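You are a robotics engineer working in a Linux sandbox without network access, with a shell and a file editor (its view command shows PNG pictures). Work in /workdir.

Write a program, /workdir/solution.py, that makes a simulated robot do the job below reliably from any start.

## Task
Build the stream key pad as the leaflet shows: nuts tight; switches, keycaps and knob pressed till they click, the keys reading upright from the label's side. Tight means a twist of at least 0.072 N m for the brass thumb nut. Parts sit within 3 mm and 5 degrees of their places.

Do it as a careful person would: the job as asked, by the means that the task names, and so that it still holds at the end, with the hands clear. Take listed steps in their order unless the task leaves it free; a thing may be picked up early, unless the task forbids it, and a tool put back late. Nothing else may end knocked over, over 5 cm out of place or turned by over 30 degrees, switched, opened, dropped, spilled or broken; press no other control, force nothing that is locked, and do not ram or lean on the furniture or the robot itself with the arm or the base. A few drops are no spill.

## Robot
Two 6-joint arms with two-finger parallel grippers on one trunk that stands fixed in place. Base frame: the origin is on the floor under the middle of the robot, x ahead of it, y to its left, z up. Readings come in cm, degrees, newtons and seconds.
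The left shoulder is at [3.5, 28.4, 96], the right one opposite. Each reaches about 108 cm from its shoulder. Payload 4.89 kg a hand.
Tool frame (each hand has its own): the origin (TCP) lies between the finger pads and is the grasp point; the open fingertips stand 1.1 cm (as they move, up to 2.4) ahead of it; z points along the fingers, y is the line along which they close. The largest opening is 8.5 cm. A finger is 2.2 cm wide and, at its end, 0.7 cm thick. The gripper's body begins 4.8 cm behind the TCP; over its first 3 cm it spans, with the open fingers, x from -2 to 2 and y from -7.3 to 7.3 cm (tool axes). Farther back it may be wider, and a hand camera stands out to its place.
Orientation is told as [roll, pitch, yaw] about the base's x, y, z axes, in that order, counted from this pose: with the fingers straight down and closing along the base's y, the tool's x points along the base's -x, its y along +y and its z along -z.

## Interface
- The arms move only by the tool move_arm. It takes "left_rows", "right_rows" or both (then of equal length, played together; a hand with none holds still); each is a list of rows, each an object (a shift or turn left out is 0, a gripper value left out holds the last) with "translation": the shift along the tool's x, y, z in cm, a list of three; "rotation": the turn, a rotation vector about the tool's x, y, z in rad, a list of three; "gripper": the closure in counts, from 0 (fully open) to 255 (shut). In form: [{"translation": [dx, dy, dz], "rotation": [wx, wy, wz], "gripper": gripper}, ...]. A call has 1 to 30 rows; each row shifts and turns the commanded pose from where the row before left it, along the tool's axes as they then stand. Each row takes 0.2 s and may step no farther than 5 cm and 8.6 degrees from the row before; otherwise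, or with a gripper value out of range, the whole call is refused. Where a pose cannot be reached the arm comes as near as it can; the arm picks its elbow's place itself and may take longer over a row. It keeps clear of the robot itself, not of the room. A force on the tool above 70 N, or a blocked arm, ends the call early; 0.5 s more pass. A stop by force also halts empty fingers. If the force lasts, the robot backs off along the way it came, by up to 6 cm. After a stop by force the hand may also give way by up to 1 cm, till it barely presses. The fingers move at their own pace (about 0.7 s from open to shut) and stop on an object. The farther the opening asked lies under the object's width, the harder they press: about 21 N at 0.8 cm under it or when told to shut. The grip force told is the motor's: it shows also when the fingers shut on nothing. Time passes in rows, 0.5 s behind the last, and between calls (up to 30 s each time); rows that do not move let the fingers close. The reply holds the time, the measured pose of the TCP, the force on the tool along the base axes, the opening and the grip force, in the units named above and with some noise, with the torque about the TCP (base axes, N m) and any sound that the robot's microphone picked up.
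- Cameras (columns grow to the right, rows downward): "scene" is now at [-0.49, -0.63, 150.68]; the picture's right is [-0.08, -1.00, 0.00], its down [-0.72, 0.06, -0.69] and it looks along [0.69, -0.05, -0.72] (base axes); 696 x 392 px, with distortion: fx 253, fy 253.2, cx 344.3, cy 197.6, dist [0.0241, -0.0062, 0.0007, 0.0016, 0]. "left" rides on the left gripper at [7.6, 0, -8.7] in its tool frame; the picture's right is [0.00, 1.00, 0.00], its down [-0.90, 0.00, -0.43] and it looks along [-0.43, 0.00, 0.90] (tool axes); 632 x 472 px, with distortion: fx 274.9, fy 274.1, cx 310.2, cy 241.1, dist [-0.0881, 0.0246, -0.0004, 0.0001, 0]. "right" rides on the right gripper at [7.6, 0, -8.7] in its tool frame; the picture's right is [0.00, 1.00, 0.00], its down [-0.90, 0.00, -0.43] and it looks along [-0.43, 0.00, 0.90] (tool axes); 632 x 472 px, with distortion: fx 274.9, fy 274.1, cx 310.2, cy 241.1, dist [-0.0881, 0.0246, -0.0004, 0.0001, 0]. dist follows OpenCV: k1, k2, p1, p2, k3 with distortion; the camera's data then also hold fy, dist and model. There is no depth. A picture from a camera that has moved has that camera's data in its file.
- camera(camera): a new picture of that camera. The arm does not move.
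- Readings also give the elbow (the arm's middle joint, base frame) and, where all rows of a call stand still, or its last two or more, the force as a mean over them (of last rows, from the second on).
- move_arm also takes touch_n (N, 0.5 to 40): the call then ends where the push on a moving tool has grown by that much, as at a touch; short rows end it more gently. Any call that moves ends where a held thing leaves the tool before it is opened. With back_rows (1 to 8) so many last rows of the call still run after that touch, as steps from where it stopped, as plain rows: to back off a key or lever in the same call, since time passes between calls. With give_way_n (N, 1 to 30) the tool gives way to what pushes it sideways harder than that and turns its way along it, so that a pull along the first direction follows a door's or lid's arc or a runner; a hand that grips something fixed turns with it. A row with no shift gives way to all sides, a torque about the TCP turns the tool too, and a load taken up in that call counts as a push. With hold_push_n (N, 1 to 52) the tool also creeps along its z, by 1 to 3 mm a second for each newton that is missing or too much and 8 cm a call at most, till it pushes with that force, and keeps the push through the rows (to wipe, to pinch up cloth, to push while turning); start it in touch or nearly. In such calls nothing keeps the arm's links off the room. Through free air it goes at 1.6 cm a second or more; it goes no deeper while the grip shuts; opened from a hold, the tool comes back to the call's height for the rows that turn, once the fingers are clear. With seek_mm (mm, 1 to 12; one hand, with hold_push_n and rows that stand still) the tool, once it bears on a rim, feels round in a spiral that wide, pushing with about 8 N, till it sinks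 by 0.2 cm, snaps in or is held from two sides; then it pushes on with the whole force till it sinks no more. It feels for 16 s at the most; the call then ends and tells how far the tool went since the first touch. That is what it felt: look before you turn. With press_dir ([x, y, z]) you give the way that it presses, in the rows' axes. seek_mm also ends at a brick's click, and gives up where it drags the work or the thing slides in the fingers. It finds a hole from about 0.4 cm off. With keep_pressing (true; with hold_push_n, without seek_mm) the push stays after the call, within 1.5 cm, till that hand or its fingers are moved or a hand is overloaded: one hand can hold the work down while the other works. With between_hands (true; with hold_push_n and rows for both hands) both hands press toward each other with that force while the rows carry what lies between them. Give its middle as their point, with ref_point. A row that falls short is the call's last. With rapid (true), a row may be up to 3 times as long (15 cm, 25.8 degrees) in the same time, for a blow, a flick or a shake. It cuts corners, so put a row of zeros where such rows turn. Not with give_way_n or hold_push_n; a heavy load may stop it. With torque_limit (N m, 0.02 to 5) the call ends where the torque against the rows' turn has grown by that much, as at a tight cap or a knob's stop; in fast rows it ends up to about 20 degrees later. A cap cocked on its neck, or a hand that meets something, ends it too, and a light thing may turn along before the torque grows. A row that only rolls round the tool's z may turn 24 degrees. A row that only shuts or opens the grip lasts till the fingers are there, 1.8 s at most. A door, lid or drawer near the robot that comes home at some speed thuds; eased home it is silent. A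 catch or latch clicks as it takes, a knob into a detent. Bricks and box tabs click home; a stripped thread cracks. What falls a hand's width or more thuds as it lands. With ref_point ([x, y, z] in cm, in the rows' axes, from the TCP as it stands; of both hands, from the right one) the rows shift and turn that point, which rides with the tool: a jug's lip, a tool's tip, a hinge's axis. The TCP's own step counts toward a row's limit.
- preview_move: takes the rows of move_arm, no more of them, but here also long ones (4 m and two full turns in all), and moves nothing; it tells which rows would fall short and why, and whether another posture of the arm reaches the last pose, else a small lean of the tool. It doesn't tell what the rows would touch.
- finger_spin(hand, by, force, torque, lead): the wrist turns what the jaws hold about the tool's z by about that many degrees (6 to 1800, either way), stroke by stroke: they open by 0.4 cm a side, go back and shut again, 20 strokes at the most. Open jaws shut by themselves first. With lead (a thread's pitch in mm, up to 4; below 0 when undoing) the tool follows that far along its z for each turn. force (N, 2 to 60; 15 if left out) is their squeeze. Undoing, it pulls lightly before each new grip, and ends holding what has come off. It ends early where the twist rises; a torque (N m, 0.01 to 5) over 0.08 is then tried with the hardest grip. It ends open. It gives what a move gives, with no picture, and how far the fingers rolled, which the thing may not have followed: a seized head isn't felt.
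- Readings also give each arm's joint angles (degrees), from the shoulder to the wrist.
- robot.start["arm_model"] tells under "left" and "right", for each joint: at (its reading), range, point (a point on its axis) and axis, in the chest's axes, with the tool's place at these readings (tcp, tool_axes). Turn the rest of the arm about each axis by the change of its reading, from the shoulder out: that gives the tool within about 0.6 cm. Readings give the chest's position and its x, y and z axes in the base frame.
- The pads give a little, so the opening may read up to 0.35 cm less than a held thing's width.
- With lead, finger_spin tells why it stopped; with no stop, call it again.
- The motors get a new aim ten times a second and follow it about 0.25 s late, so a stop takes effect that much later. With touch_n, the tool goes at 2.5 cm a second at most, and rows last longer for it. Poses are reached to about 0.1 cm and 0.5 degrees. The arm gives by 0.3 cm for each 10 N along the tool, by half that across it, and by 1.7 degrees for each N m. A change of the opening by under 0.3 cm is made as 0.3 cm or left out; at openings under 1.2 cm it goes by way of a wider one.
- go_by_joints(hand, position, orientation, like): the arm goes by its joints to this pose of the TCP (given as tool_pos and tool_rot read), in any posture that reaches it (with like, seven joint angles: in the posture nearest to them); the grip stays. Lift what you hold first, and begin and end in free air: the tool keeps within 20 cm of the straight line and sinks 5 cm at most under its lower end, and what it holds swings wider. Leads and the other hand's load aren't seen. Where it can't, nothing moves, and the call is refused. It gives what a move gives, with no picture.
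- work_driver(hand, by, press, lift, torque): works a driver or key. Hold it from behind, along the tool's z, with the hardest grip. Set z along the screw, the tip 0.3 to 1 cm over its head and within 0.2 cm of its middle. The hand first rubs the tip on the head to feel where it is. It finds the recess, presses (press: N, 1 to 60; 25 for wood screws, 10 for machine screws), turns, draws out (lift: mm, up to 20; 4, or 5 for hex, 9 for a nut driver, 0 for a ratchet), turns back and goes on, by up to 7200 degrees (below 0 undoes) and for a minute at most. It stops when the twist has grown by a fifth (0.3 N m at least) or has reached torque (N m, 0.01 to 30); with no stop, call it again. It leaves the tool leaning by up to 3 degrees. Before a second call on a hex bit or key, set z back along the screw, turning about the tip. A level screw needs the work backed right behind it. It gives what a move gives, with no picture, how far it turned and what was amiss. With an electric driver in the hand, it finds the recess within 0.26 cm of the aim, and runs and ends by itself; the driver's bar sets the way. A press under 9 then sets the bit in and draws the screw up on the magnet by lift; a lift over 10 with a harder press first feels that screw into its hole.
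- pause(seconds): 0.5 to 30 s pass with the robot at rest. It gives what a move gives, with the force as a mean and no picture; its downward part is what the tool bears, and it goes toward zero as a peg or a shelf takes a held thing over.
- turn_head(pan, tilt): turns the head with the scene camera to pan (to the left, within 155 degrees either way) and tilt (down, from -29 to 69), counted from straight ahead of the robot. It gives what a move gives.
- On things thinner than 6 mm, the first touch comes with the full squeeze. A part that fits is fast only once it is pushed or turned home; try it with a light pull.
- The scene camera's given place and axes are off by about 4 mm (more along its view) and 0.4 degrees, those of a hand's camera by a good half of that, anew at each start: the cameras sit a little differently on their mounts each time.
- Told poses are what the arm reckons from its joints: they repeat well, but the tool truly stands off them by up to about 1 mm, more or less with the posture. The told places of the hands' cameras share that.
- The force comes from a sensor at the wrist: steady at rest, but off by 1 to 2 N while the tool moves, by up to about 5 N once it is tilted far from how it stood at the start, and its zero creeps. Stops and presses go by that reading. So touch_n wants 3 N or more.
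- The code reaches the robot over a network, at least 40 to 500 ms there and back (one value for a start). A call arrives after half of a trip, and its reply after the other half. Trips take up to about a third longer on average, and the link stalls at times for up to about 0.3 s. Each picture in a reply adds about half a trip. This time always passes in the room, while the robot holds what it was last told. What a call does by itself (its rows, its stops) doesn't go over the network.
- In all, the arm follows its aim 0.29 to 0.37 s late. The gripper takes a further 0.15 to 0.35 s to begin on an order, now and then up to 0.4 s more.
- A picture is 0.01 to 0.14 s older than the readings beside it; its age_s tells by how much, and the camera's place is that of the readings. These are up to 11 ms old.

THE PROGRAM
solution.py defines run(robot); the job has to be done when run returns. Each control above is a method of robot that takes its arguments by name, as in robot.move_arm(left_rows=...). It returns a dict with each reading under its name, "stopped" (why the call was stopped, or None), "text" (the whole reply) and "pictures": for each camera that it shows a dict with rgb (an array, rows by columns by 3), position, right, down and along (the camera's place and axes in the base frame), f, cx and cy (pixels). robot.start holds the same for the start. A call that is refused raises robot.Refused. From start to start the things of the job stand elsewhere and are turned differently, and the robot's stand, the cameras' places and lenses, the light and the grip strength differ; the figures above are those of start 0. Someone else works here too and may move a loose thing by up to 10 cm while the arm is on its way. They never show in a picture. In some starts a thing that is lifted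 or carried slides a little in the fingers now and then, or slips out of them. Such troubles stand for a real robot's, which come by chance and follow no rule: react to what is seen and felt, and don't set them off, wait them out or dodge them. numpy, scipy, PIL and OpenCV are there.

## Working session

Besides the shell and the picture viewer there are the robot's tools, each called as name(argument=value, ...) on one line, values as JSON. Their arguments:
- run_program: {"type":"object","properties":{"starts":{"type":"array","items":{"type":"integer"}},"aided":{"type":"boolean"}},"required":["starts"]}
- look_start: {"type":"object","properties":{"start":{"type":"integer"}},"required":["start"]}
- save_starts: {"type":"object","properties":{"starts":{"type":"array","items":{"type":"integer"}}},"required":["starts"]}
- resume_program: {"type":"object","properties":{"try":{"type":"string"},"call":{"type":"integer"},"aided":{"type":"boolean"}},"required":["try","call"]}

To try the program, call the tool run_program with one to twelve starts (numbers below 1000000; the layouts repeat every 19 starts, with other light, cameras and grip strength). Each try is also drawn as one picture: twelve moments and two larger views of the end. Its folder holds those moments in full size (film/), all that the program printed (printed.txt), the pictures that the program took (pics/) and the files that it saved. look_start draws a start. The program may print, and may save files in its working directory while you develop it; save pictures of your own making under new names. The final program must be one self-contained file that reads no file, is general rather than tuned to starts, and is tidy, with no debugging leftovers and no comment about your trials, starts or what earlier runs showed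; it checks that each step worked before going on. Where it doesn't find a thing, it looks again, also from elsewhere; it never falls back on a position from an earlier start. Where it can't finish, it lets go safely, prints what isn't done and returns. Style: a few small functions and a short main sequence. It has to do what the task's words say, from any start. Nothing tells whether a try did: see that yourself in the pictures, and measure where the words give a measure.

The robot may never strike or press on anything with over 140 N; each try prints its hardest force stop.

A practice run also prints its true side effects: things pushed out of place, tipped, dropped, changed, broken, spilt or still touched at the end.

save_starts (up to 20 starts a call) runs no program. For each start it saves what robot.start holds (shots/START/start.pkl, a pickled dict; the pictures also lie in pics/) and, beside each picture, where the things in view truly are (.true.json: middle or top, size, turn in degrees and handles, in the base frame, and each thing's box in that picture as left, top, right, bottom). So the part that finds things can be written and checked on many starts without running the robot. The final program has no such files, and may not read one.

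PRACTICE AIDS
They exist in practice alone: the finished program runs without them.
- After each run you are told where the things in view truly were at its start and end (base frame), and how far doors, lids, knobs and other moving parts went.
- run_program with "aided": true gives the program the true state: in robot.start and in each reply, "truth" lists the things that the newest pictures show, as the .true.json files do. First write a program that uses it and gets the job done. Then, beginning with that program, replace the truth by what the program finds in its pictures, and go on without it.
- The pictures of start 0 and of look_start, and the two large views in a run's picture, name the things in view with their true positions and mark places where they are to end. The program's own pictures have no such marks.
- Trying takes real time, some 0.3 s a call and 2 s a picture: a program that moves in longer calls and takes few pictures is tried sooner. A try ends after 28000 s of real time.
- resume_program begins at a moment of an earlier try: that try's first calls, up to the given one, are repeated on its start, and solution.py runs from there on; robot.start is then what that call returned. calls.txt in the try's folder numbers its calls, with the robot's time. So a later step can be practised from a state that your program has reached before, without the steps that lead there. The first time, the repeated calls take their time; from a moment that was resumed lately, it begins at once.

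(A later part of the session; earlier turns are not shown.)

```bash
cd /workdir && ls src tools && wc -l src/*.py && cat src/a_head.py src/b_*.py src/c_*.py
```

```text
src:
a_head.py
b_models.py
c_vision.py
d_find.py
e_hand.py
f_look.py
g_bench.py
h_plan.py
i_job.py

tools:
at.py
ba.py
dev.py
ed.py
exlib.py
lg.sh
mk.sh
resume.py
seg.sh
trace.py
view.py
   82 src/a_head.py
  112 src/b_models.py
  215 src/c_vision.py
  225 src/d_find.py
  126 src/e_hand.py
   48 src/f_look.py
  118 src/g_bench.py
  154 src/h_plan.py
  384 src/i_job.py
 1464 total
"""Builds the stream key pad: base, foam, circuit board, plate, nuts, switches, keycaps, knob.

Lengths are in cm and angles in degrees. A pose is a 4 x 4 matrix; a part's origin is the middle of its
underside, with x to the right and y to the back as one sees the finished pad from the label's side.
"""
from collections import namedtuple
from copy import copy
from itertools import product

import cv2
import numpy as np
from scipy.optimize import least_squares
from scipy.spatial.distance import cdist
from scipy.spatial.transform import Rotation


class Failed(Exception):
    """A step did not work."""


# ---------------------------------------------------------------- geometry

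def pose(at=(0, 0, 0), yaw=0.0, pitch=0.0, roll=0.0):
    T = np.eye(4)
    T[:3, :3] = Rotation.from_euler('xyz', [roll, pitch, yaw], degrees=True).as_matrix()
    T[:3, 3] = at
    return T


def twist(d):
    """The pose that shifts by d[:3] and turns by the rotation vector d[3:] (rad)."""
    T = pose(d[:3])
    T[:3, :3] = Rotation.from_rotvec(d[3:6]).as_matrix()
    return T


def untwist(T):
    return np.r_[T[:3, 3], Rotation.from_matrix(T[:3, :3]).as_rotvec()]


def apply(T, points):
    return np.asarray(points, float) @ T[:3, :3].T + T[:3, 3]


def wrap(angle, period=360):
    return (angle + period / 2) % period - period / 2


def yaw_of(T):
    return np.degrees(np.arctan2(T[1, 0], T[0, 0]))


def tilt_of(T):
    return np.degrees(np.arccos(np.clip(T[2, 2], -1, 1)))


def raised(T, height):
    return pose((0, 0, height)) @ T


def rectangle(length, width, z, x=0.0):
    return np.array([[x + a * length / 2, b * width / 2, z] for a, b in ((1, 1), (-1, 1), (-1, -1), (1, -1))])


def circle(diameter, z, x=0.0):
    a = np.linspace(0, 2 * np.pi, 24, endpoint=False)
    return np.c_[x + diameter / 2 * np.cos(a), diameter / 2 * np.sin(a), np.full(24, z)]


def block(length, width, z0, z1, x=0.0):
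    return np.r_[rectangle(length, width, z0, x), rectangle(length, width, z1, x)]


def drum(diameter, z0, z1, x=0.0):
    return np.r_[circle(diameter, z0, x), circle(diameter, z1, x)]


def taper(*levels):
    return np.concatenate([rectangle(width, width, z) for width, z in levels])


inv, norm = np.linalg.inv, np.linalg.norm


# ---------------------------------------------------------------- the kit and the hand

TABLE, BOARD, HOVER = 72.0, 72.7, 80.3  # heights of the table, the kit board and a hand that carries something
STUDS, KEYS, SHAFT = (-7.4, 7.4), {'red': -4.6, 'blue': -2.1, 'yellow': 0.4}, 4.1
BASE_TOP, PLATE_TOP, STUD_TOP = 1.4, 2.45, 3.0

Shape = namedtuple('Shape', 'solids rims', defaults=[()])  # convex solids, and loops drawn on top faces
Part = namedtuple('Part', 'kind colour seat')  # the seat is its place on the finished pad


def stud_holes(diameter, z):
    return [circle(diameter, z, x) for x in STUDS]


SHAPES = {
    'kit board': Shape([block(60, 30, -0.7, 0)]),
    'rails': Shape([block(0.8, 22, 0, 0.8, x) + (0, 1.5, 0) for x in (-16, -25)]),
    'base': Shape([np.r_[block(17.17, 5.27, 0.4, 1.26), block(16.89, 5.55, 0.4, 1.26), block(16.89, 5.27, 0.26, BASE_TOP)]]
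                  + [drum(0.45, BASE_TOP, STUD_TOP, x) for x in STUDS]),
    'foam': Shape([block(16.76, 4.76, 0, 0.4)], stud_holes(0.6, 0.4)),
    'circuit board': Shape([block(16.76, 4.76, 0, 0.16), block(1.15, 1.15, 0.16, 0.8, SHAFT), drum(0.6, 0.8, 1.8, SHAFT)],
                           stud_holes(0.63, 0.16)),
    'plate': Shape([block(16.8, 4.8, 0, 0.5)], stud_holes(0.59, 0.5) + [circle(1.8, 0.5, SHAFT), rectangle(16.8, 4.8, 0.5)]
                   + [rectangle(1.41, 1.41, 0.5, x) for x in KEYS.values()]),
    'nut': Shape([np.r_[drum(1.85, 0.47, 1.18), drum(1.69, 0.41, 1.27)], drum(1.25, 0, 0.41)], [circle(0.52, 1.27)]),
    'switch': Shape([taper((1.36, 0.56), (1.48, 0.7), (1.48, 0.95), (1.22, 1.18)), taper((0.34, 1.18), (0.34, 1.53)),
                     taper((1.56, 0.5), (1.56, 0.56)), taper((1.13, 0), (1.34, 0.13), (1.34, 0.5))]),
    'keycap': Shape([taper((1.73, 0), (1.57, 0.87), (1.44, 0.95))]),
    'knob': Shape([np.r_[drum(2.14, 0, 1.52), circle(2.02, 1.66)]], [circle(1.82, 1.66)]),
}
SYMMETRY = {'base': 180, 'foam': 180, 'circuit board': 360, 'plate': 360, 'nut': 0, 'switch': 90, 'keycap': 360, 'knob': 0}

# width between the fingers, height of the grip's middle, how far the fingertips go past it, how far the part gives
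Grip = namedtuple('Grip', 'width middle depth give', defaults=[0])
GRIPS = {'base': Grip(5.55, 0.9, 0.4), 'foam': Grip(4.76, 0.2, 0.2, 0.7), 'circuit board': Grip(4.76, 0.08, 0.33),
         'plate': Grip(4.8, 0.25, 0.25), 'nut': Grip(1.85, 0.85, 0.6), 'switch': Grip(1.5, 0.8, 0.15),
         'keycap': Grip(1.72, 0.45, 0.3), 'knob': Grip(2.14, 0.8, 0.5)}

BASE = Part('base', 'dark', (0, 0, 0))
LAYERS = [Part('foam', 'pink', (0, 0, BASE_TOP)), Part('circuit board', 'green', (0, 0, 1.77)), Part('plate', 'grey', (0, 0, 1.95))]
NUTS = [Part('nut', 'brass', (x, 0, PLATE_TOP)) for x in STUDS]
SWITCHES = [Part('switch', colour, (x, 0, 1.96)) for colour, x in KEYS.items()]
KEYCAPS = [Part('keycap', colour, (x, 0, 3.12)) for colour, x in KEYS.items()]
KNOB = Part('knob', 'dark', (SHAFT, 0, 2.85))

LEGENDS = {  # the pen strokes of LIVE, CLIP and MUTE, as x, y, x, y, ... in tenths of a millimetre
    'red': [(-57, 16, -57, -15, -36, -15), (-26, 17, -26, -17), (-12, 17, 3, -16, 18, 17),
            (55, 15, 32, 15, 32, -15, 55, -15), (32, 0, 52, 0)],
    'blue': [(-33, 9, -45, 16, -57, 9, -57, -9, -45, -16, -33, -9), (-20, 17, -20, -15, 0, -15), (10, 17, 10, -17),
             (26, -17, 26, 15, 46, 15, 52, 6, 46, -2, 26, -2)],
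    'yellow': [(-58, -13, -58, 13, -46, -12, -34, 13, -34, -13), (-21, 13, -21, -8, -11, -13, -1, -8, -1, 13),
               (7, 12, 28, 12), (17, 12, 17, -13), (56, 12, 37, 12, 37, -12, 56, -12), (37, 0, 54, 0)],
}

DOWN = pose(pitch=180)
MOUNT = np.array([[0, -0.9028, -0.4301, 7.562], [1, 0, 0, 0], [0, -0.4301, 0.9028, -8.717], [0, 0, 0, 1]])
FINGER = np.array([(-1.07, 4.25, -2.43), (-1.07, 4.25, 1.07), (0.88, 4.25, 1.07), (0.88, 5.08, 1.07), (0.88, 5.08, -2.43),
                   (0.88, 4.55, -2.43), (0.88, 4.55, 1.07), (0.88, 4.55, -2.43)])  # an open finger's edges, in the tool frame


def corners(kind):
    return np.concatenate(SHAPES[kind].solids)


def title(part):
    return f'{part.colour} {part.kind}' if part.colour in KEYS else part.kind


def is_long(part):
    return np.ptp(corners(part.kind)[:, 0]) > 10


def top_of(parts):
    return [part for part in [BASE] + parts if is_long(part)][-1]


def stack(parts):
    """The shape of the base with some parts on it, without the edges that are easily taken for one another."""
    top = top_of(parts)
    if top == BASE:
        return SHAPES['base']
    height = top.seat[2] + SHAPES[top.kind].solids[0][:, 2].max()
    solids = [rectangle(16.8, 4.8, height)] + [drum(0.45, height, STUD_TOP, x) for x in STUDS]
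    solids += [] if top.kind == 'plate' else SHAPES['base'].solids[:1]
    solids += [piece + part.seat for part in parts[parts.index(top):] for piece in SHAPES[part.kind].solids[part == top:3]]
    rims = [rim + part.seat for part in parts[parts.index(top):] for rim in SHAPES[part.kind].rims if np.ptp(rim[:, 0]) < 10]
    return Shape(solids, rims)


def fingertip(opening):
    """How far the fingertips stand ahead of the TCP."""
    return np.sqrt(5.715 ** 2 - (opening / 2 - 0.55) ** 2) - 3.305


def hand_solids(opening):
    """Pads, links and body of a gripper, in its tool frame."""
    y, z = opening / 2, fingertip(opening)
    pad = [(1.1, y, z), (1.1, y + 0.75, z), (1.1, y, z - 3.8), (1.1, y + 1.4, z - 2.6), (1.1, y + 1.4, z - 3.8)]
    link = [(1.95, y + 0.2, z - 4.3), (1.95, y + 0.9, z - 3.5), (1.4, y + 3.1, z - 4.5), (1.4, y + 3.6, z - 5.5),
            (1.95, 0.5, -8.0), (1.0, 5.0 + y / 2, -7.5)]
    solids = [np.array([(a * px, side * py, pz) for px, py, pz in part for a in (1, -1)])
              for part in (pad, link) for side in (1, -1)]
    return solids + [np.r_[block(4.0, 4.0, -8.0, -5.2), block(6.5, 7.5, -8.0, -7.0)]]


def hand_points(opening):
    """Points all over a gripper and its camera, in the tool frame."""
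    solids = hand_solids(opening) + [block(5, 6, -12, -7, MOUNT[0, 3])]
    return np.concatenate([s[i] + part * (s[j] - s[i]) for s in solids for i, j in [np.triu_indices(len(s), 1)]
                           for part in np.linspace(0, 1, 5)])


# ---------------------------------------------------------------- pictures and model fitting

class View:
    """A picture of a hand's camera. `hidden` marks what the hand, or what it holds, covers."""

    def __init__(self, picture, opening, mount_error, gain):
        self.rgb = (picture['rgb'] * gain).astype(np.float32)
        self.focal = np.array([picture['f'], picture['fy']])
        self.centre = np.array([picture['cx'], picture['cy']])
        self.dist = np.array(picture['dist'], float)
        self.told = pose(picture['position'])
        self.told[:3, :3] = Rotation.from_matrix(np.c_[picture['right'], picture['down'], picture['along']]).as_matrix()
        self.tool = self.told @ inv(MOUNT)
        self.pose = self.told @ mount_error
        self.hidden = np.zeros(self.rgb.shape[:2], np.uint8)
        self.hidden = self.without(hand_solids(opening), self.tool).hidden

    def project(self, points):
        c = (np.asarray(points, float) - self.pose[:3, 3]) @ self.pose[:3, :3]
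        x, y = np.moveaxis(c[..., :2] / np.maximum(c[..., 2:], 0.3), -1, 0)
        r = np.minimum(x * x + y * y, 3.0)
        k1, k2, p1, p2 = self.dist[:4]
        k = 1 + r * (k1 + r * k2)
        bent = [x * k + 2 * p1 * x * y + p2 * (r + 2 * x * x), y * k + p1 * (r + 2 * y * y) + 2 * p2 * x * y]
        return np.stack(bent, -1) * self.focal + self.centre

    def rays(self, pixels):
        """Unit directions in the camera's own axes."""
        flat = (np.reshape(pixels, (-1, 1, 2)) - self.centre) / self.focal
        d = np.c_[cv2.undistortPoints(flat, np.eye(3), self.dist)[:, 0], np.ones(len(flat))]
        return d / norm(d, axis=1)[:, None]

    def on_level(self, pixels, z):
        d = self.rays(pixels) @ self.pose[:3, :3].T
        return self.pose[:3, 3] + d * (z - self.pose[2, 3]) / np.minimum(d[:, 2:], -1e-3)

    def sample(self, pixels, image=None):
        u, v = np.moveaxis(pixels.astype(np.float32), -1, 0)
        return cv2.remap(self.rgb if image is None else image, u, v, cv2.INTER_CUBIC, borderMode=cv2.BORDER_REPLICATE)

    def shows(self, pixels):
        size = np.array(self.hidden.shape[::-1])
        at = np.clip(pixels, 0, size - 1).astype(int)
        return ((pixels > 4) & (pixels < size - 5)).all(-1) & (self.hidden[at[..., 1], at[..., 0]] == 0)

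    def without(self, solids, T):
        """This view with what some solids cover marked as hidden."""
        view = copy(self)
        view.hidden = self.hidden.copy()
        for solid in solids:
            hull = cv2.convexHull(self.project(apply(T, solid)).round().astype(np.int32))
            cv2.fillConvexPoly(view.hidden, hull, 1)
            cv2.polylines(view.hidden, [hull], True, 1, 7)
        return view


def steady_view(views):
    """The last of some views, showing clearly only what is the same in all: the hand and what it holds."""
    view = copy(views[-1])
    view.rgb = np.median([v.rgb for v in views], 0)
    return view


def outline(shape, T, view):
    """Points along the edges of a shape that the view should show, and the edges' directions (part's frame)."""
    def flat(points):
        c = apply(inv(view.pose) @ T, points)
        return c[:, :2] / np.maximum(c[:, 2:], 0.3) * view.focal

    loops = [s[cv2.convexHull(flat(s).astype(np.float32), returnPoints=False).ravel()] for s in shape.solids] + list(shape.rims)
    levels = [(s[:, 2].min() + s[:, 2].max()) / 2 for s in (*shape.solids, *shape.rims)]
    eye = (inv(T) @ view.pose)[2, 3]
    points, directions = [], []
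    for loop, level in zip(loops, levels):
        sides = np.roll(loop, -1, 0) - loop
        length = norm(flat(loop + sides) - flat(loop), axis=1)
        ends = np.r_[0, np.cumsum(length)]
        along = np.arange(1, ends[-1], max(2, ends[-1] / 120))
        i = np.searchsorted(ends, along) - 1
        p = loop[i] + ((along - ends[i]) / length[i])[:, None] * sides[i]
        keep = (length[i] < 8) | (np.minimum(along - ends[i], ends[i + 1] - along) > 1.5)
        for cover, cover_level in zip(loops[:len(shape.solids)], levels):
            if (cover_level - level) * (eye - level) > 0:
                corners = flat(cover)
                d = np.roll(corners, -1, 0) - corners
                out = np.c_[d[:, 1], -d[:, 0]] / (norm(d, axis=1)[:, None] + 1e-9)
                keep &= ((flat(p)[:, None] - corners) * out).sum(2).max(1) > 0.3
        points.append(p[keep])
        directions.append(sides[i][keep] / norm(sides[i][keep], axis=1)[:, None])
    return np.concatenate(points), np.concatenate(directions)


def find_edges(shape, T, view, reach):
    """For each outline point in view: the nearest clear edge in the picture, its normal and its weight."""
    points, directions = outline(shape, T, view)
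    seen = view.shows(view.project(apply(T, points)))
    points, directions = points[seen], directions[seen]
    if not len(points):
        return points, np.zeros((0, 2)), np.zeros((0, 2)), np.zeros(0)
    pixels = view.project(apply(T, points))
    along = view.project(apply(T, points + 0.01 * directions)) - pixels
    along /= norm(along, axis=1)[:, None] + 1e-12
    normal = along[:, ::-1] * [1, -1]
    steps = np.arange(-reach - 1, reach + 1.01, 0.5)
    line = pixels[:, None] + steps[:, None] * normal[:, None]
    colour = sum(view.sample(line + a * along[:, None]) for a in (-1, 0, 1)) / 3
    slope = norm(colour[:, 2:] - colour[:, :-2], axis=2)
    before, here, after, steps = slope[:, :-2], slope[:, 1:-1], slope[:, 2:], steps[2:-2]
    score = (here >= before) * (here > after) * np.sqrt(here) * np.exp(-(steps / reach) ** 2)
    best = np.arange(len(points)), score.argmax(1)
    shift = steps[best[1]] + 0.25 * np.clip((before - after) / np.minimum(before + after - 2 * here, -1e-6), -1, 1)[best]
    weight = (score[best] > 0) * np.clip((here[best] - 4) / 12, 0, 1)
    return points, pixels + shift[:, None] * normal, normal, weight


FIXED = 1e-5
FREE = (0.5, 0.5, 0.5, 0.2, 0.2, 0.2)
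LEVEL = (1, 1, 0.3, FIXED, FIXED, 0.2)
PLANAR = (1, 1, FIXED, FIXED, FIXED, 0.2)


def fit(shape, T, views, slack, reaches=(6, 4, 3, 2, 1.5)):
    """Moves a pose, within `slack` (cm and rad, part's axes), onto the pictures' edges.

    Returns it with the share of the outline that lies on an edge."""
    first, stiffness, share = T, 1 / np.square(slack), 0.0
    for reach in reaches:
        edges = [(view, *find_edges(shape, T, view, reach)) for view in views]
        weight = np.concatenate([e[4] for e in edges])
        if len(weight) < 12:
            return T, 0.0

        def misses(at):
            return np.concatenate([((v.project(apply(at, p)) - found) * n).sum(1) for v, p, found, n, _ in edges])

        miss = misses(T)
        J = np.stack([misses(T @ twist(d)) - miss for d in 1e-4 * np.eye(6)], 1) / 1e-4
        step, drift = np.zeros(6), untwist(inv(first) @ T)
        for width in (reach, reach / 2, reach / 3, reach / 4):
            w = weight / (1 + ((miss + J @ step) / width) ** 2)
            step = -np.linalg.solve((J.T * w) @ J + np.diag(stiffness), (J.T * w) @ miss + stiffness * drift)
        T = T @ twist(step)
        share = np.mean(weight / (1 + (miss + J @ step) ** 2))
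    return T, share


def best_fit(shape, guesses, views, slack):
    return max((fit(shape, T, views, slack) for T in guesses), key=lambda found: found[1])


def level_grid(T, half_x, half_y, step):
    """Points in the x-y plane of a pose, as a picture seen from above with x to the right."""
    x, y = np.meshgrid(np.arange(-half_x, half_x + 1e-6, step), np.arange(half_y, -half_y - 1e-6, -step))
    return apply(T, np.stack([x, y, 0 * x], -1))


def landmarks(view, middle):
    """Small features around a place: where they seem to lie, their rays and their looks."""
    grid = level_grid(pose(middle), 15, 15, 0.06)
    pixels = view.project(grid)
    grey = cv2.cvtColor(view.sample(pixels).clip(0, 255).astype(np.uint8), cv2.COLOR_RGB2GRAY)
    mask = cv2.erode(view.shows(pixels).astype(np.uint8), np.ones((15, 15)))
    sift = cv2.SIFT_create(600, contrastThreshold=0.015, enable_precise_upscale=True)
    spots = [cv2.KeyPoint(*k.pt, k.size, 0, 0, k.octave) for k in sift.detect(grey, mask) if k.size < 12]
    spots, looks = sift.compute(grey, list({k.pt: k for k in spots}.values()))
    if not spots:
        raise Failed('the camera shows nothing to calibrate on')
    places = grid[0, 0] + np.array([(k.pt[0], -k.pt[1], 0) for k in spots]) * 0.06
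    return places, view.rays(view.project(places)), looks


def solve_mount(views, middle):
    """How the camera sits off its told place, from features that several views share."""
    marks, pairs = [landmarks(view, middle) for view in views], []
    for i, (places, rays, looks) in enumerate(marks):
        for j, (other_places, other_rays, other_looks) in enumerate(marks[:i]):
            unlike = cdist(looks, other_looks) + 1e3 * (cdist(places, other_places) > 1.5)
            pairs += [(i, j, rays[a], other_rays[b]) for a, b in enumerate(unlike.argmin(1))
                      if unlike[a, b] < 200 and unlike[:, b].argmin() == a]
    if len(pairs) < 40:
        raise Failed('too few features to calibrate the camera')
    i, j, a, b = map(np.array, zip(*pairs))
    spread = np.array([0.25] * 3 + [0.005] * 3)

    def misses(error):
        cameras = np.array([view.told @ twist(error) for view in views])
        one, two = (np.einsum('nij,nj->ni', cameras[k, :3, :3], d) for k, d in ((i, a), (j, b)))
        across = np.cross(cameras[i, :3, 3] - cameras[j, :3, 3], two)
        return np.r_[(one * across).sum(1) / norm(across, axis=1) / 0.0015, error / spread]

    error = np.zeros(6)
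    for scale in (8, 3, 1):
        error = least_squares(misses, error, loss='cauchy', f_scale=scale, x_scale=spread).x
    return twist(error)


def align_fingers(views, mount_error):
    """Shifts a camera's mount error so that the open fingers appear where they are."""
    view = steady_view(views)
    view.hidden, view.pose = 0 * view.hidden, view.told @ mount_error
    T, share = fit(Shape([], [FINGER, FINGER * (1, -1, 1)]), view.tool, [view], (0.5, 0.5, 0.5, FIXED, FIXED, FIXED))
    if share < 0.6:
        raise Failed('the fingers do not show clearly')
    return inv(T @ MOUNT) @ view.pose


WOOD = (178, 155, 124)


def white_balance(views, middle):
    """The gains that give the kit board's wood its known colour, and so turn the white table grey at 200."""
    pixels = [view.project(level_grid(pose(middle), 7, 10, 0.3)) for view in views]
    return WOOD / np.median(np.concatenate([v.sample(p)[v.shows(p)] for v, p in zip(views, pixels)]), 0)
```

```bash
cd /workdir && cat src/d_*.py src/e_*.py src/f_*.py
```

```text
# ---------------------------------------------------------------- finding things in pictures

COLOURS = {  # ranges of hue (degrees), saturation and brightness
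    'red': ((-12, 16), (0.46, 1), (40, 999)), 'pink': ((-28, -2), (0.2, 0.5), (100, 999)),
    'blue': ((205, 240), (0.36, 1), (50, 999)), 'green': ((100, 170), (0.18, 1), (40, 999)),
    'yellow': ((36, 62), (0.5, 1), (50, 999)), 'brass': ((24, 46), (0.5, 1), (25, 999)),
    'wood': ((24, 46), (0.17, 0.46), (80, 999)), 'grey': ((-60, 300), (0, 0.16), (80, 999)),
    'dark': ((-60, 300), (0, 0.46), (1, 82)),
}
CELL = 0.2
GRID = level_grid(pose((81, -4, 73.1)), 33, 48, CELL)


def hsv(rgb):
    h, s, v = cv2.split(cv2.cvtColor(np.maximum(rgb, 0).astype(np.float32), cv2.COLOR_RGB2HSV))
    return (h + 60) % 360 - 60, s, v


def coloured(rgb, colour):
    return np.all([(low <= c) & (c <= high) for c, (low, high) in zip(hsv(rgb), COLOURS[colour])], 0)


def mosaic(views):
    """The table from above, black where unseen. A cell takes one of its darker colours, which drops the glare."""
    layers = []
    for view in views:
        pixels, ray = view.project(GRID), view.pose[:3, 3] - GRID
        seen = view.shows(pixels) & (norm(ray[..., :2], axis=2) < 1.4 * ray[..., 2])
        layers.append(np.where(seen[..., None], view.sample(pixels).clip(1), np.nan))
    count = np.isfinite(layers).sum(0)
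    return np.where(count > 1, np.take_along_axis(np.sort(layers, 0), count[None] // 3, 0)[0], 0)


def opened(mask, size):
    """A mask without what is thinner than `size` cells."""
    return cv2.morphologyEx(mask.astype(np.uint8), cv2.MORPH_OPEN, np.ones((size, size))) > 0


def footprint(points, margin=0.0):
    """The cells of the grid under some points' convex hull."""
    cells = (np.asarray(points)[:, :2] - GRID[0, 0, :2]) / (CELL, -CELL)
    mask = cv2.fillConvexPoly(np.zeros(GRID.shape[:2], np.uint8), cv2.convexHull(cells.round().astype(np.int32)), 1)
    return cv2.distanceTransform(1 - mask, cv2.DIST_L2, 3) * CELL <= margin


def patches(mask):
    """The connected patches of a mask, largest first, each as its rows and columns."""
    count, labels = cv2.connectedComponents(mask.astype(np.uint8))
    order = np.argsort(-np.bincount(labels.ravel())[1:]) + 1
    return [np.nonzero(labels == k) for k in order[:60]]


def find_board(picture, views):
    cells = max(patches(opened(coloured(picture, 'wood'), 5)), key=lambda cells: (GRID[cells][:, 0] > 66).sum())
    centre, size, yaw = cv2.minAreaRect(GRID[cells][:, :2].astype(np.float32))
    T, share = fit(SHAPES['kit board'], pose((*centre, BOARD), wrap(yaw, 90) - 90), views, PLANAR)
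    if share < 0.25:
        raise Failed('the kit board is not in view')
    return T


def find_bystanders(picture, around):
    """The cells covered by large things, such as the leaflet, in the area around the kit."""
    level = (40 * np.log(picture.mean(2) + 10)).astype(np.uint8)
    busy = (cv2.absdiff(level, cv2.medianBlur(level, 21)) > 3) | ~(coloured(picture, 'grey') | coloured(picture, 'wood'))
    large = np.zeros(busy.shape, np.uint8)
    for cells in patches(cv2.dilate((busy & around).astype(np.uint8), np.ones((3, 3)))):
        large[cells] = len(cells[0]) * CELL ** 2 > 25
    return cv2.morphologyEx(large, cv2.MORPH_CLOSE, cv2.getStructuringElement(cv2.MORPH_ELLIPSE, (31, 31))) > 0


def find_strip(mask):
    """The pose of the strip as large as a layer that best matches a mask, and how well (1 at best)."""
    x, y = np.meshgrid(np.arange(-50, 51) * CELL, np.arange(50, -51, -1) * CELL)
    best = -1, None
    for yaw in range(0, 180, 3):
        u, v, _ = np.abs(apply(pose(yaw=-yaw), np.stack([x, y, 0 * x], -1))).transpose(2, 0, 1)
        inside, beside = (u < 8.4) & (v < 2.3), (u < 8.4) & (v > 2.9) & (v < 4.1)
        score = cv2.filter2D(mask.astype(np.float32), -1, inside / inside.sum() - 0.6 * beside / beside.sum())
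        best = max(best, (score.max(), pose(GRID.reshape(-1, 3)[score.argmax()], yaw)), key=lambda b: b[0])
    return best[1], best[0]


def levelled(kind, T, share, views):
    """Takes a part as lying level where that explains the pictures about as well as a slight tilt."""
    level = fit(SHAPES[kind], pose(T[:3, 3], yaw_of(T)), views, LEVEL, (3, 2, 1.5, 1.5))
    return level if tilt_of(T) < 14 and level[1] > share - 0.1 else (T, share)


def fit_long(kind, guesses, views):
    """The pose of the base or a layer from rough ones that may be turned end for end, and its share on edges."""
    fits = [fit(SHAPES[kind], fit(SHAPES[kind], T @ pose(yaw=yaw), views, LEVEL, (12, 9, 6))[0], views, FREE)
            for T, yaw in product(guesses, (0, 180))]
    return levelled(kind, *max(fits, key=lambda f: f[1]), views)


def has_label(T, view):
    """Whether the white label shows on the front of a base at T."""
    pixels = view.project(level_grid(T @ pose((0, -2.78, 0.82), roll=90), 7.5, 0.2, 0.1))
    if view.shows(pixels).mean() < 0.7:
        raise Failed("the base's side is hidden")
    grey = np.where(view.shows(pixels).all(0), view.sample(pixels).min(2).mean(0), np.nan)
    return np.nanmedian(grey[40:111]) - np.nanmedian(np.r_[grey[:25], grey[-25:]]) > 22


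class Patch:
    """A view's colours around a small part: label 1 for the part's own colour and 2 for black."""

    def __init__(self, part, view, at):
        self.view, self.kind = view, part.kind
        reach = int(2.4 * view.focal[0] / norm(view.pose[:3, 3] - at))
        self.corner = view.project(at).round() - reach
        pixels = self.corner + np.dstack(np.meshgrid(*2 * [np.arange(2 * reach + 1)]))
        rgb, self.shown = view.sample(pixels), view.shows(pixels)
        dark, own = coloured(rgb, 'dark') & self.shown, coloured(rgb, part.colour) & self.shown
        self.body = self.middle_patch(own | dark if part.kind == 'switch' else own)
        if part.kind == 'knob':
            self.labels, self.sure = np.where(dark, 2, 1), np.zeros_like(own)
        else:
            self.sure = self.body & own if part.kind == 'switch' else self.body
            self.labels = np.where(self.sure, 1, 2 * dark)

    @staticmethod
    def middle_patch(mask):
        """The filled outline of the patch in the middle of a mask."""
        mask = cv2.morphologyEx(mask.astype(np.uint8), cv2.MORPH_CLOSE, np.ones((3, 3)))
        mask = cv2.morphologyEx(mask, cv2.MORPH_OPEN, cv2.getStructuringElement(cv2.MORPH_ELLIPSE, (5, 5)))
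        found, filled = [np.c_[p[::-1]] for p in patches(mask)], np.zeros_like(mask)
        if found:
            nearest = max(found, key=lambda p: np.exp(-25 * norm(p / len(mask) - 0.5, axis=1) ** 2).sum())
            cv2.fillConvexPoly(filled, cv2.convexHull(nearest.astype(np.int32)), 1)
        return filled > 0

    def ray(self):
        middle = self.corner + np.mean(np.nonzero(self.body), 1)[::-1]
        return self.view.pose[:3, 3], self.view.pose[:3, :3] @ self.view.rays(middle)[0]

    def overlap(self, T):
        shape, drawn, eye = SHAPES[self.kind], np.zeros(self.labels.shape, np.uint8), (inv(T) @ self.view.pose)[2, 3]
        pieces = zip(shape.solids + list(shape.rims), (2, 1) if self.kind == 'knob' else (1, 1, 2 - (self.kind == 'nut'), 2))
        for piece, label in sorted(pieces, key=lambda p: -abs(p[0][:, 2].mean() - eye)):
            pixels = (self.view.project(apply(T, piece)) - self.corner) * 8
            cv2.fillConvexPoly(drawn, cv2.convexHull(pixels.astype(np.int32)), label, shift=3)
        return np.count_nonzero(drawn & self.labels) / (np.count_nonzero((drawn | self.sure) * self.shown) + 1)


def orientations(kind):
    """Ways that a small part may be turned, about 15 degrees apart."""
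    k = np.arange(160)
    ups = zip(np.degrees(np.arccos(1 - k / 79.5)), 137.5 * k)
    spins = range(0, 90, 15) if SYMMETRY[kind] else [0]
    return [pose(yaw=way, pitch=tilt) @ pose(yaw=spin) for tilt, way in ups for spin in spins]


def read_legend(colour, T, views):
    """For a keycap turned by 0, 90, 180 and 270 degrees from T: how well its word reads upright (1 at best)."""
    word = np.zeros((61, 133), np.float32)
    cv2.polylines(word, [np.reshape(s, (-1, 2)) * (1, -1) + (66, 30) for s in LEGENDS[colour]], False, 1, 7)
    word = cv2.GaussianBlur(word, (0, 0), 4)[::3, ::3] * (-1 if colour == 'yellow' else 1)
    scores = []
    for view in views:
        eye = (inv(T) @ view.pose)[:3, 3]
        if eye[2] > 0.5 * norm(eye):
            top = view.sample(view.project(level_grid(T @ pose((0, 0, 0.95)), 0.81, 0.81, 0.03)))[..., 1]
            scores.append([cv2.matchTemplate(np.rot90(top, -k)[11:-11].copy(), word, cv2.TM_CCOEFF_NORMED).max() for k in range(4)])
    return np.mean(scores, 0) if scores else np.full(4, 0.5)


def nudged(T, score):
    """A pose shifted step by step for as long as its score grows."""
    for step in (0.3, 0.2, 0.1):
        for axis in np.eye(3):
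            T = max((pose(axis * d) @ T for d in (0, step, -step)), key=score)
    return T


def triangulate(part, at, views):
    """The middle of a small part near a place, with the patches that show it."""
    for _ in range(2):
        marks = [m for m in (Patch(part, view, at) for view in views) if m.body.any()]
        if len(marks) < 2:
            return at, []
        across = [(np.eye(3) - np.outer(d, d), eye) for eye, d in (m.ray() for m in marks)]
        centre = np.linalg.solve(sum(a for a, _ in across), sum(a @ eye for a, eye in across))
        if norm(centre - at) > 4.5:
            return at, []
        at = centre
    return at, marks


def fit_small(part, at, views):
    """The pose of a small part near a place, however it lies, and how well it matches (1 at best)."""
    centre, marks = triangulate(part, at, views)
    if not marks:
        return pose(at), 0.0
    middle, guesses = 0.47 * corners(part.kind)[:, 2].max(), []

    def overlap(T):
        return np.mean([m.overlap(T) for m in marks])

    def score(T, share):
        legend = read_legend(part.colour, T, views).max() if part.kind == 'keycap' else 0.5
        return (share + overlap(T)) / 2 + 0.2 * (legend - 0.5)

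    for _ in range(2):
        ranked = sorted((pose(centre) @ R @ pose((0, 0, -middle)) for R in orientations(part.kind)), key=overlap, reverse=True)
        chosen = ranked[:5] + [next(T for T in ranked if low <= tilt_of(T) < low + 30) for low in range(0, 180, 30)]
        guesses += [nudged(T, overlap) for T in chosen + [next(T for T in ranked if tilt_of(T) < 1)]]
        centre = apply(max(guesses, key=overlap), (0, 0, middle))
    turn = 0.2 if SYMMETRY[part.kind] else FIXED
    fits = [fit(SHAPES[part.kind], T, views, FREE[:5] + (turn,), (4, 4, 3, 3, 2, 1.5)) for T in guesses]
    T, share = levelled(part.kind, *max(fits, key=lambda f: score(*f)), views)
    if part.kind == 'keycap':
        T = T @ pose(yaw=90 * read_legend(part.colour, T, views).argmax())
    return T, score(T, share)


def identify(part, at, views):
    """The pose of a small part, if it is this one that lies near a place and not one of the others."""
    T, score = fit_small(part, at, views)
    rivals = (other for other in [NUTS[0], KNOB] + SWITCHES + KEYCAPS if other[:2] != part[:2])
    if score > 0.82 or score > 0.5 and all(fit_small(other, at, views)[1] < score for other in rivals):
        return T


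# ---------------------------------------------------------------- moving a hand

def downward(at, yaw=0.0, lean=0.0):
    """A tool pose with the camera looking towards `yaw`; a positive lean swings the fingers that way."""
    return pose(at, yaw, -lean) @ DOWN


def backed(T, distance):
    return T @ pose((0, 0, -distance))


def swing_and_yaw(T):
    """Splits a tool's orientation into the lean of its fingers (a rotation vector) and a turn about the vertical."""
    axis = np.cross([0, 0, -1], T[:3, 2])
    swing = axis * np.arctan2(norm(axis), -T[2, 2]) / (norm(axis) + 1e-12)
    return swing, yaw_of(twist(np.r_[0, 0, 0, -swing]) @ T @ DOWN)


class Hand:
    """One arm. Its poses are told in the frame in which its own calibrated camera sees the table."""

    def __init__(self, robot, side):
        self.robot, self.side, self.reply = robot, side, robot.start
        self.inward = 1 if side == 'right' else -1
        self.shoulder = np.array([6.0, -42.0 * self.inward, 96.0])
        self.mount_error, self.gain, self.offset = np.eye(4), np.ones(3), np.zeros(3)
        self.calibrated = False
        self.lag = np.eye(4)  # from the measured pose to the commanded one
        self.hold = None

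    def reading(self, name):
        return self.reply[f'{self.side}_{name}']

    @property
    def pose(self):
        roll, pitch, yaw = self.reading('tool_rot')
        return pose(self.offset + self.reading('tool_pos'), yaw, pitch, roll) @ DOWN

    @property
    def opening(self):
        return self.reading('gripper_width')

    def posture(self, T):
        """For a tool pose: the arm's heading, its spare reach, the last joint's angle and the wrist's height."""
        wrist = T[:3, 3] - 24.2 * T[:3, 2] - self.shoulder
        heading = np.arctan2(wrist[1], wrist[0]) - self.inward * np.arcsin(min(1, 13.4 / norm(wrist[:2])))
        ahead = np.array([np.cos(heading), np.sin(heading), 0])
        link = np.cross(T[:3, 2], [-ahead[1], ahead[0], 0])
        link /= norm(link)
        end = wrist - 10 * link
        roll = np.degrees(np.arctan2(link @ T[:3, 1], -link @ T[:3, 0]))
        return np.degrees(heading), 81.7 - np.hypot(end @ ahead, end[2]), roll, min(end[2], wrist[2]) + self.shoulder[2]

    def reaches(self, T, spare=0.7):
        _, slack, roll, height = self.posture(T)
        return slack > spare and abs(roll) < 166 and height > 80.5

    def path(self, start, end, step):
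        """Poses from start to end; the hand turns the way round that its last joint allows."""
        ends = []
        for T in (start, end):
            swing, yaw = swing_and_yaw(T)
            heading = self.posture(T)[0]
            ends.append(np.r_[T[:3, 3], swing, heading + wrap(yaw - heading)])
        d = ends[1] - ends[0]
        count = int(max(norm(d[:3]) / step, np.hypot(np.degrees(norm(d[3:6])), d[6]) / 7.6)) + 1
        return [twist(a) @ downward((0, 0, 0), a[6]) for a in np.linspace(*ends, count + 1)[1:]]

    def call(self, name, **arguments):
        try:
            self.reply, self.lag = getattr(self.robot, name)(**arguments), np.eye(4)
        except self.robot.Refused as refusal:
            raise Failed(f'the robot refused {name}: {refusal}') from refusal
        if self.hold and self.reading('finger_force') < 1:
            part, self.hold = self.hold.part, None
            raise Failed(f'the {title(part)} has slipped out of the fingers')
        return self.reply

    def rows(self, rows, **options):
        return self.call('move_arm', **{f'{self.side}_rows': rows}, **options)

    def play(self, target, step, opening, options):
        poses = [self.pose @ self.lag]
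        poses += self.path(poses[0], target, step)
        steps = [untwist(inv(a) @ b) for a, b in zip(poses, poses[1:])]
        rows = [{'translation': d[:3].tolist(), 'rotation': d[3:].tolist()} for d in steps] + [{}]
        if opening is not None and not self.hold:
            rows[0]['gripper'] = counts(opening)
        for chunk in np.array_split(rows, (len(rows) + 29) // 30):
            if self.rows(list(chunk), **options)['stopped']:
                return self.reply['stopped']

    def move(self, target, step=4.8, opening=None, **options):
        """Goes to a pose, in rows of `step` cm. Returns True if a touch ended the move."""
        for _ in range(3):
            stop = self.play(target, step, opening, options)
            miss = untwist(inv(self.pose) @ target)
            if stop and 'held thing' not in stop:
                if 'touch_n' in options:
                    return True
                raise Failed(f'the {self.side} arm stopped: {stop}')
            if not stop and norm(miss[:3]) < 0.35 and norm(miss[3:]) < 0.04:
                self.lag = twist(0.6 * miss)
                return False
        raise Failed(f'the {self.side} arm fell short')

    def rise(self, height=HOVER):
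        if self.pose[2, 3] < height - 0.5:
            self.move(raised(self.pose, height - self.pose[2, 3]), step=2)

    def set_opening(self, opening):
        lag = self.lag
        self.rows([{'gripper': counts(opening)}])
        self.lag = lag

    def look(self):
        picture = self.robot.camera(camera=self.side)['pictures'][self.side]
        view = View(picture, self.opening, self.mount_error, self.gain)
        self.offset = view.tool[:3, 3] - self.reading('tool_pos')
        return view


def counts(opening):
    return int(np.clip(round(255 * (1 - opening / 8.5)), 0, 255))


# ---------------------------------------------------------------- where to look from

def park(hand):
    hand.rise(86)
    hand.move(downward((48, -42 * hand.inward, 96)))


def calibrate(hand, shift):
    """Finds how the hand's camera sits on its mount by viewing the kit board from many sides."""
    middle, views = shift + (73, -5 * hand.inward, BOARD), []
    for yaw, lean, height in ((-120, 0, 8), (-80, 20, 13), (-40, -15, 7), (0, 25, 14), (0, -10, 11), (40, 15, 7),
                              (80, -15, 13), (120, 10, 8)):
        hand.move(backed(downward(middle, hand.inward * (20 - yaw), lean), height), opening=8.5)
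        views.append(hand.look())
    hand.mount_error = align_fingers(views, solve_mount(views, middle))
    hand.gain, hand.calibrated = white_balance(views, middle), True


def overviews(hand, shift):
    if not hand.calibrated:
        calibrate(hand, shift)
    views = []
    for x, y, lean in ((64, 10, 0), (84, 4, 15), (86, 18, 15), (84, 34, 15), (64, 32, 0)):
        hand.move(downward(shift + (x, -y * hand.inward, 96), 0, lean), opening=8.5)
        views.append(hand.look())
    return views


def viewpoint(hand, at, height, yaw):
    """A tool pose that points at a place from `height` above it, leaning outwards no more than it must."""
    heading = hand.posture(downward(at))[0]
    for lean in range(0, 50, 5):
        T = pose(at, heading, -lean) @ downward((0, 0, 0), yaw - heading)
        T = backed(T, height / np.cos(np.radians(lean)))
        if hand.reaches(T):
            return T
    raise Failed(f'the {hand.side} hand cannot look at {np.round(at)}')


def close_views(hand, at, height, opening):
    heading, views = hand.posture(downward(at))[0], []
    turns = (-70, 0, 70) if hand.posture(hand.pose)[2] > 0 else (70, 0, -70)
    for turn in turns:
        hand.move(viewpoint(hand, at, height, heading + turn), opening=opening)
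        views.append(hand.look())
    return views
```

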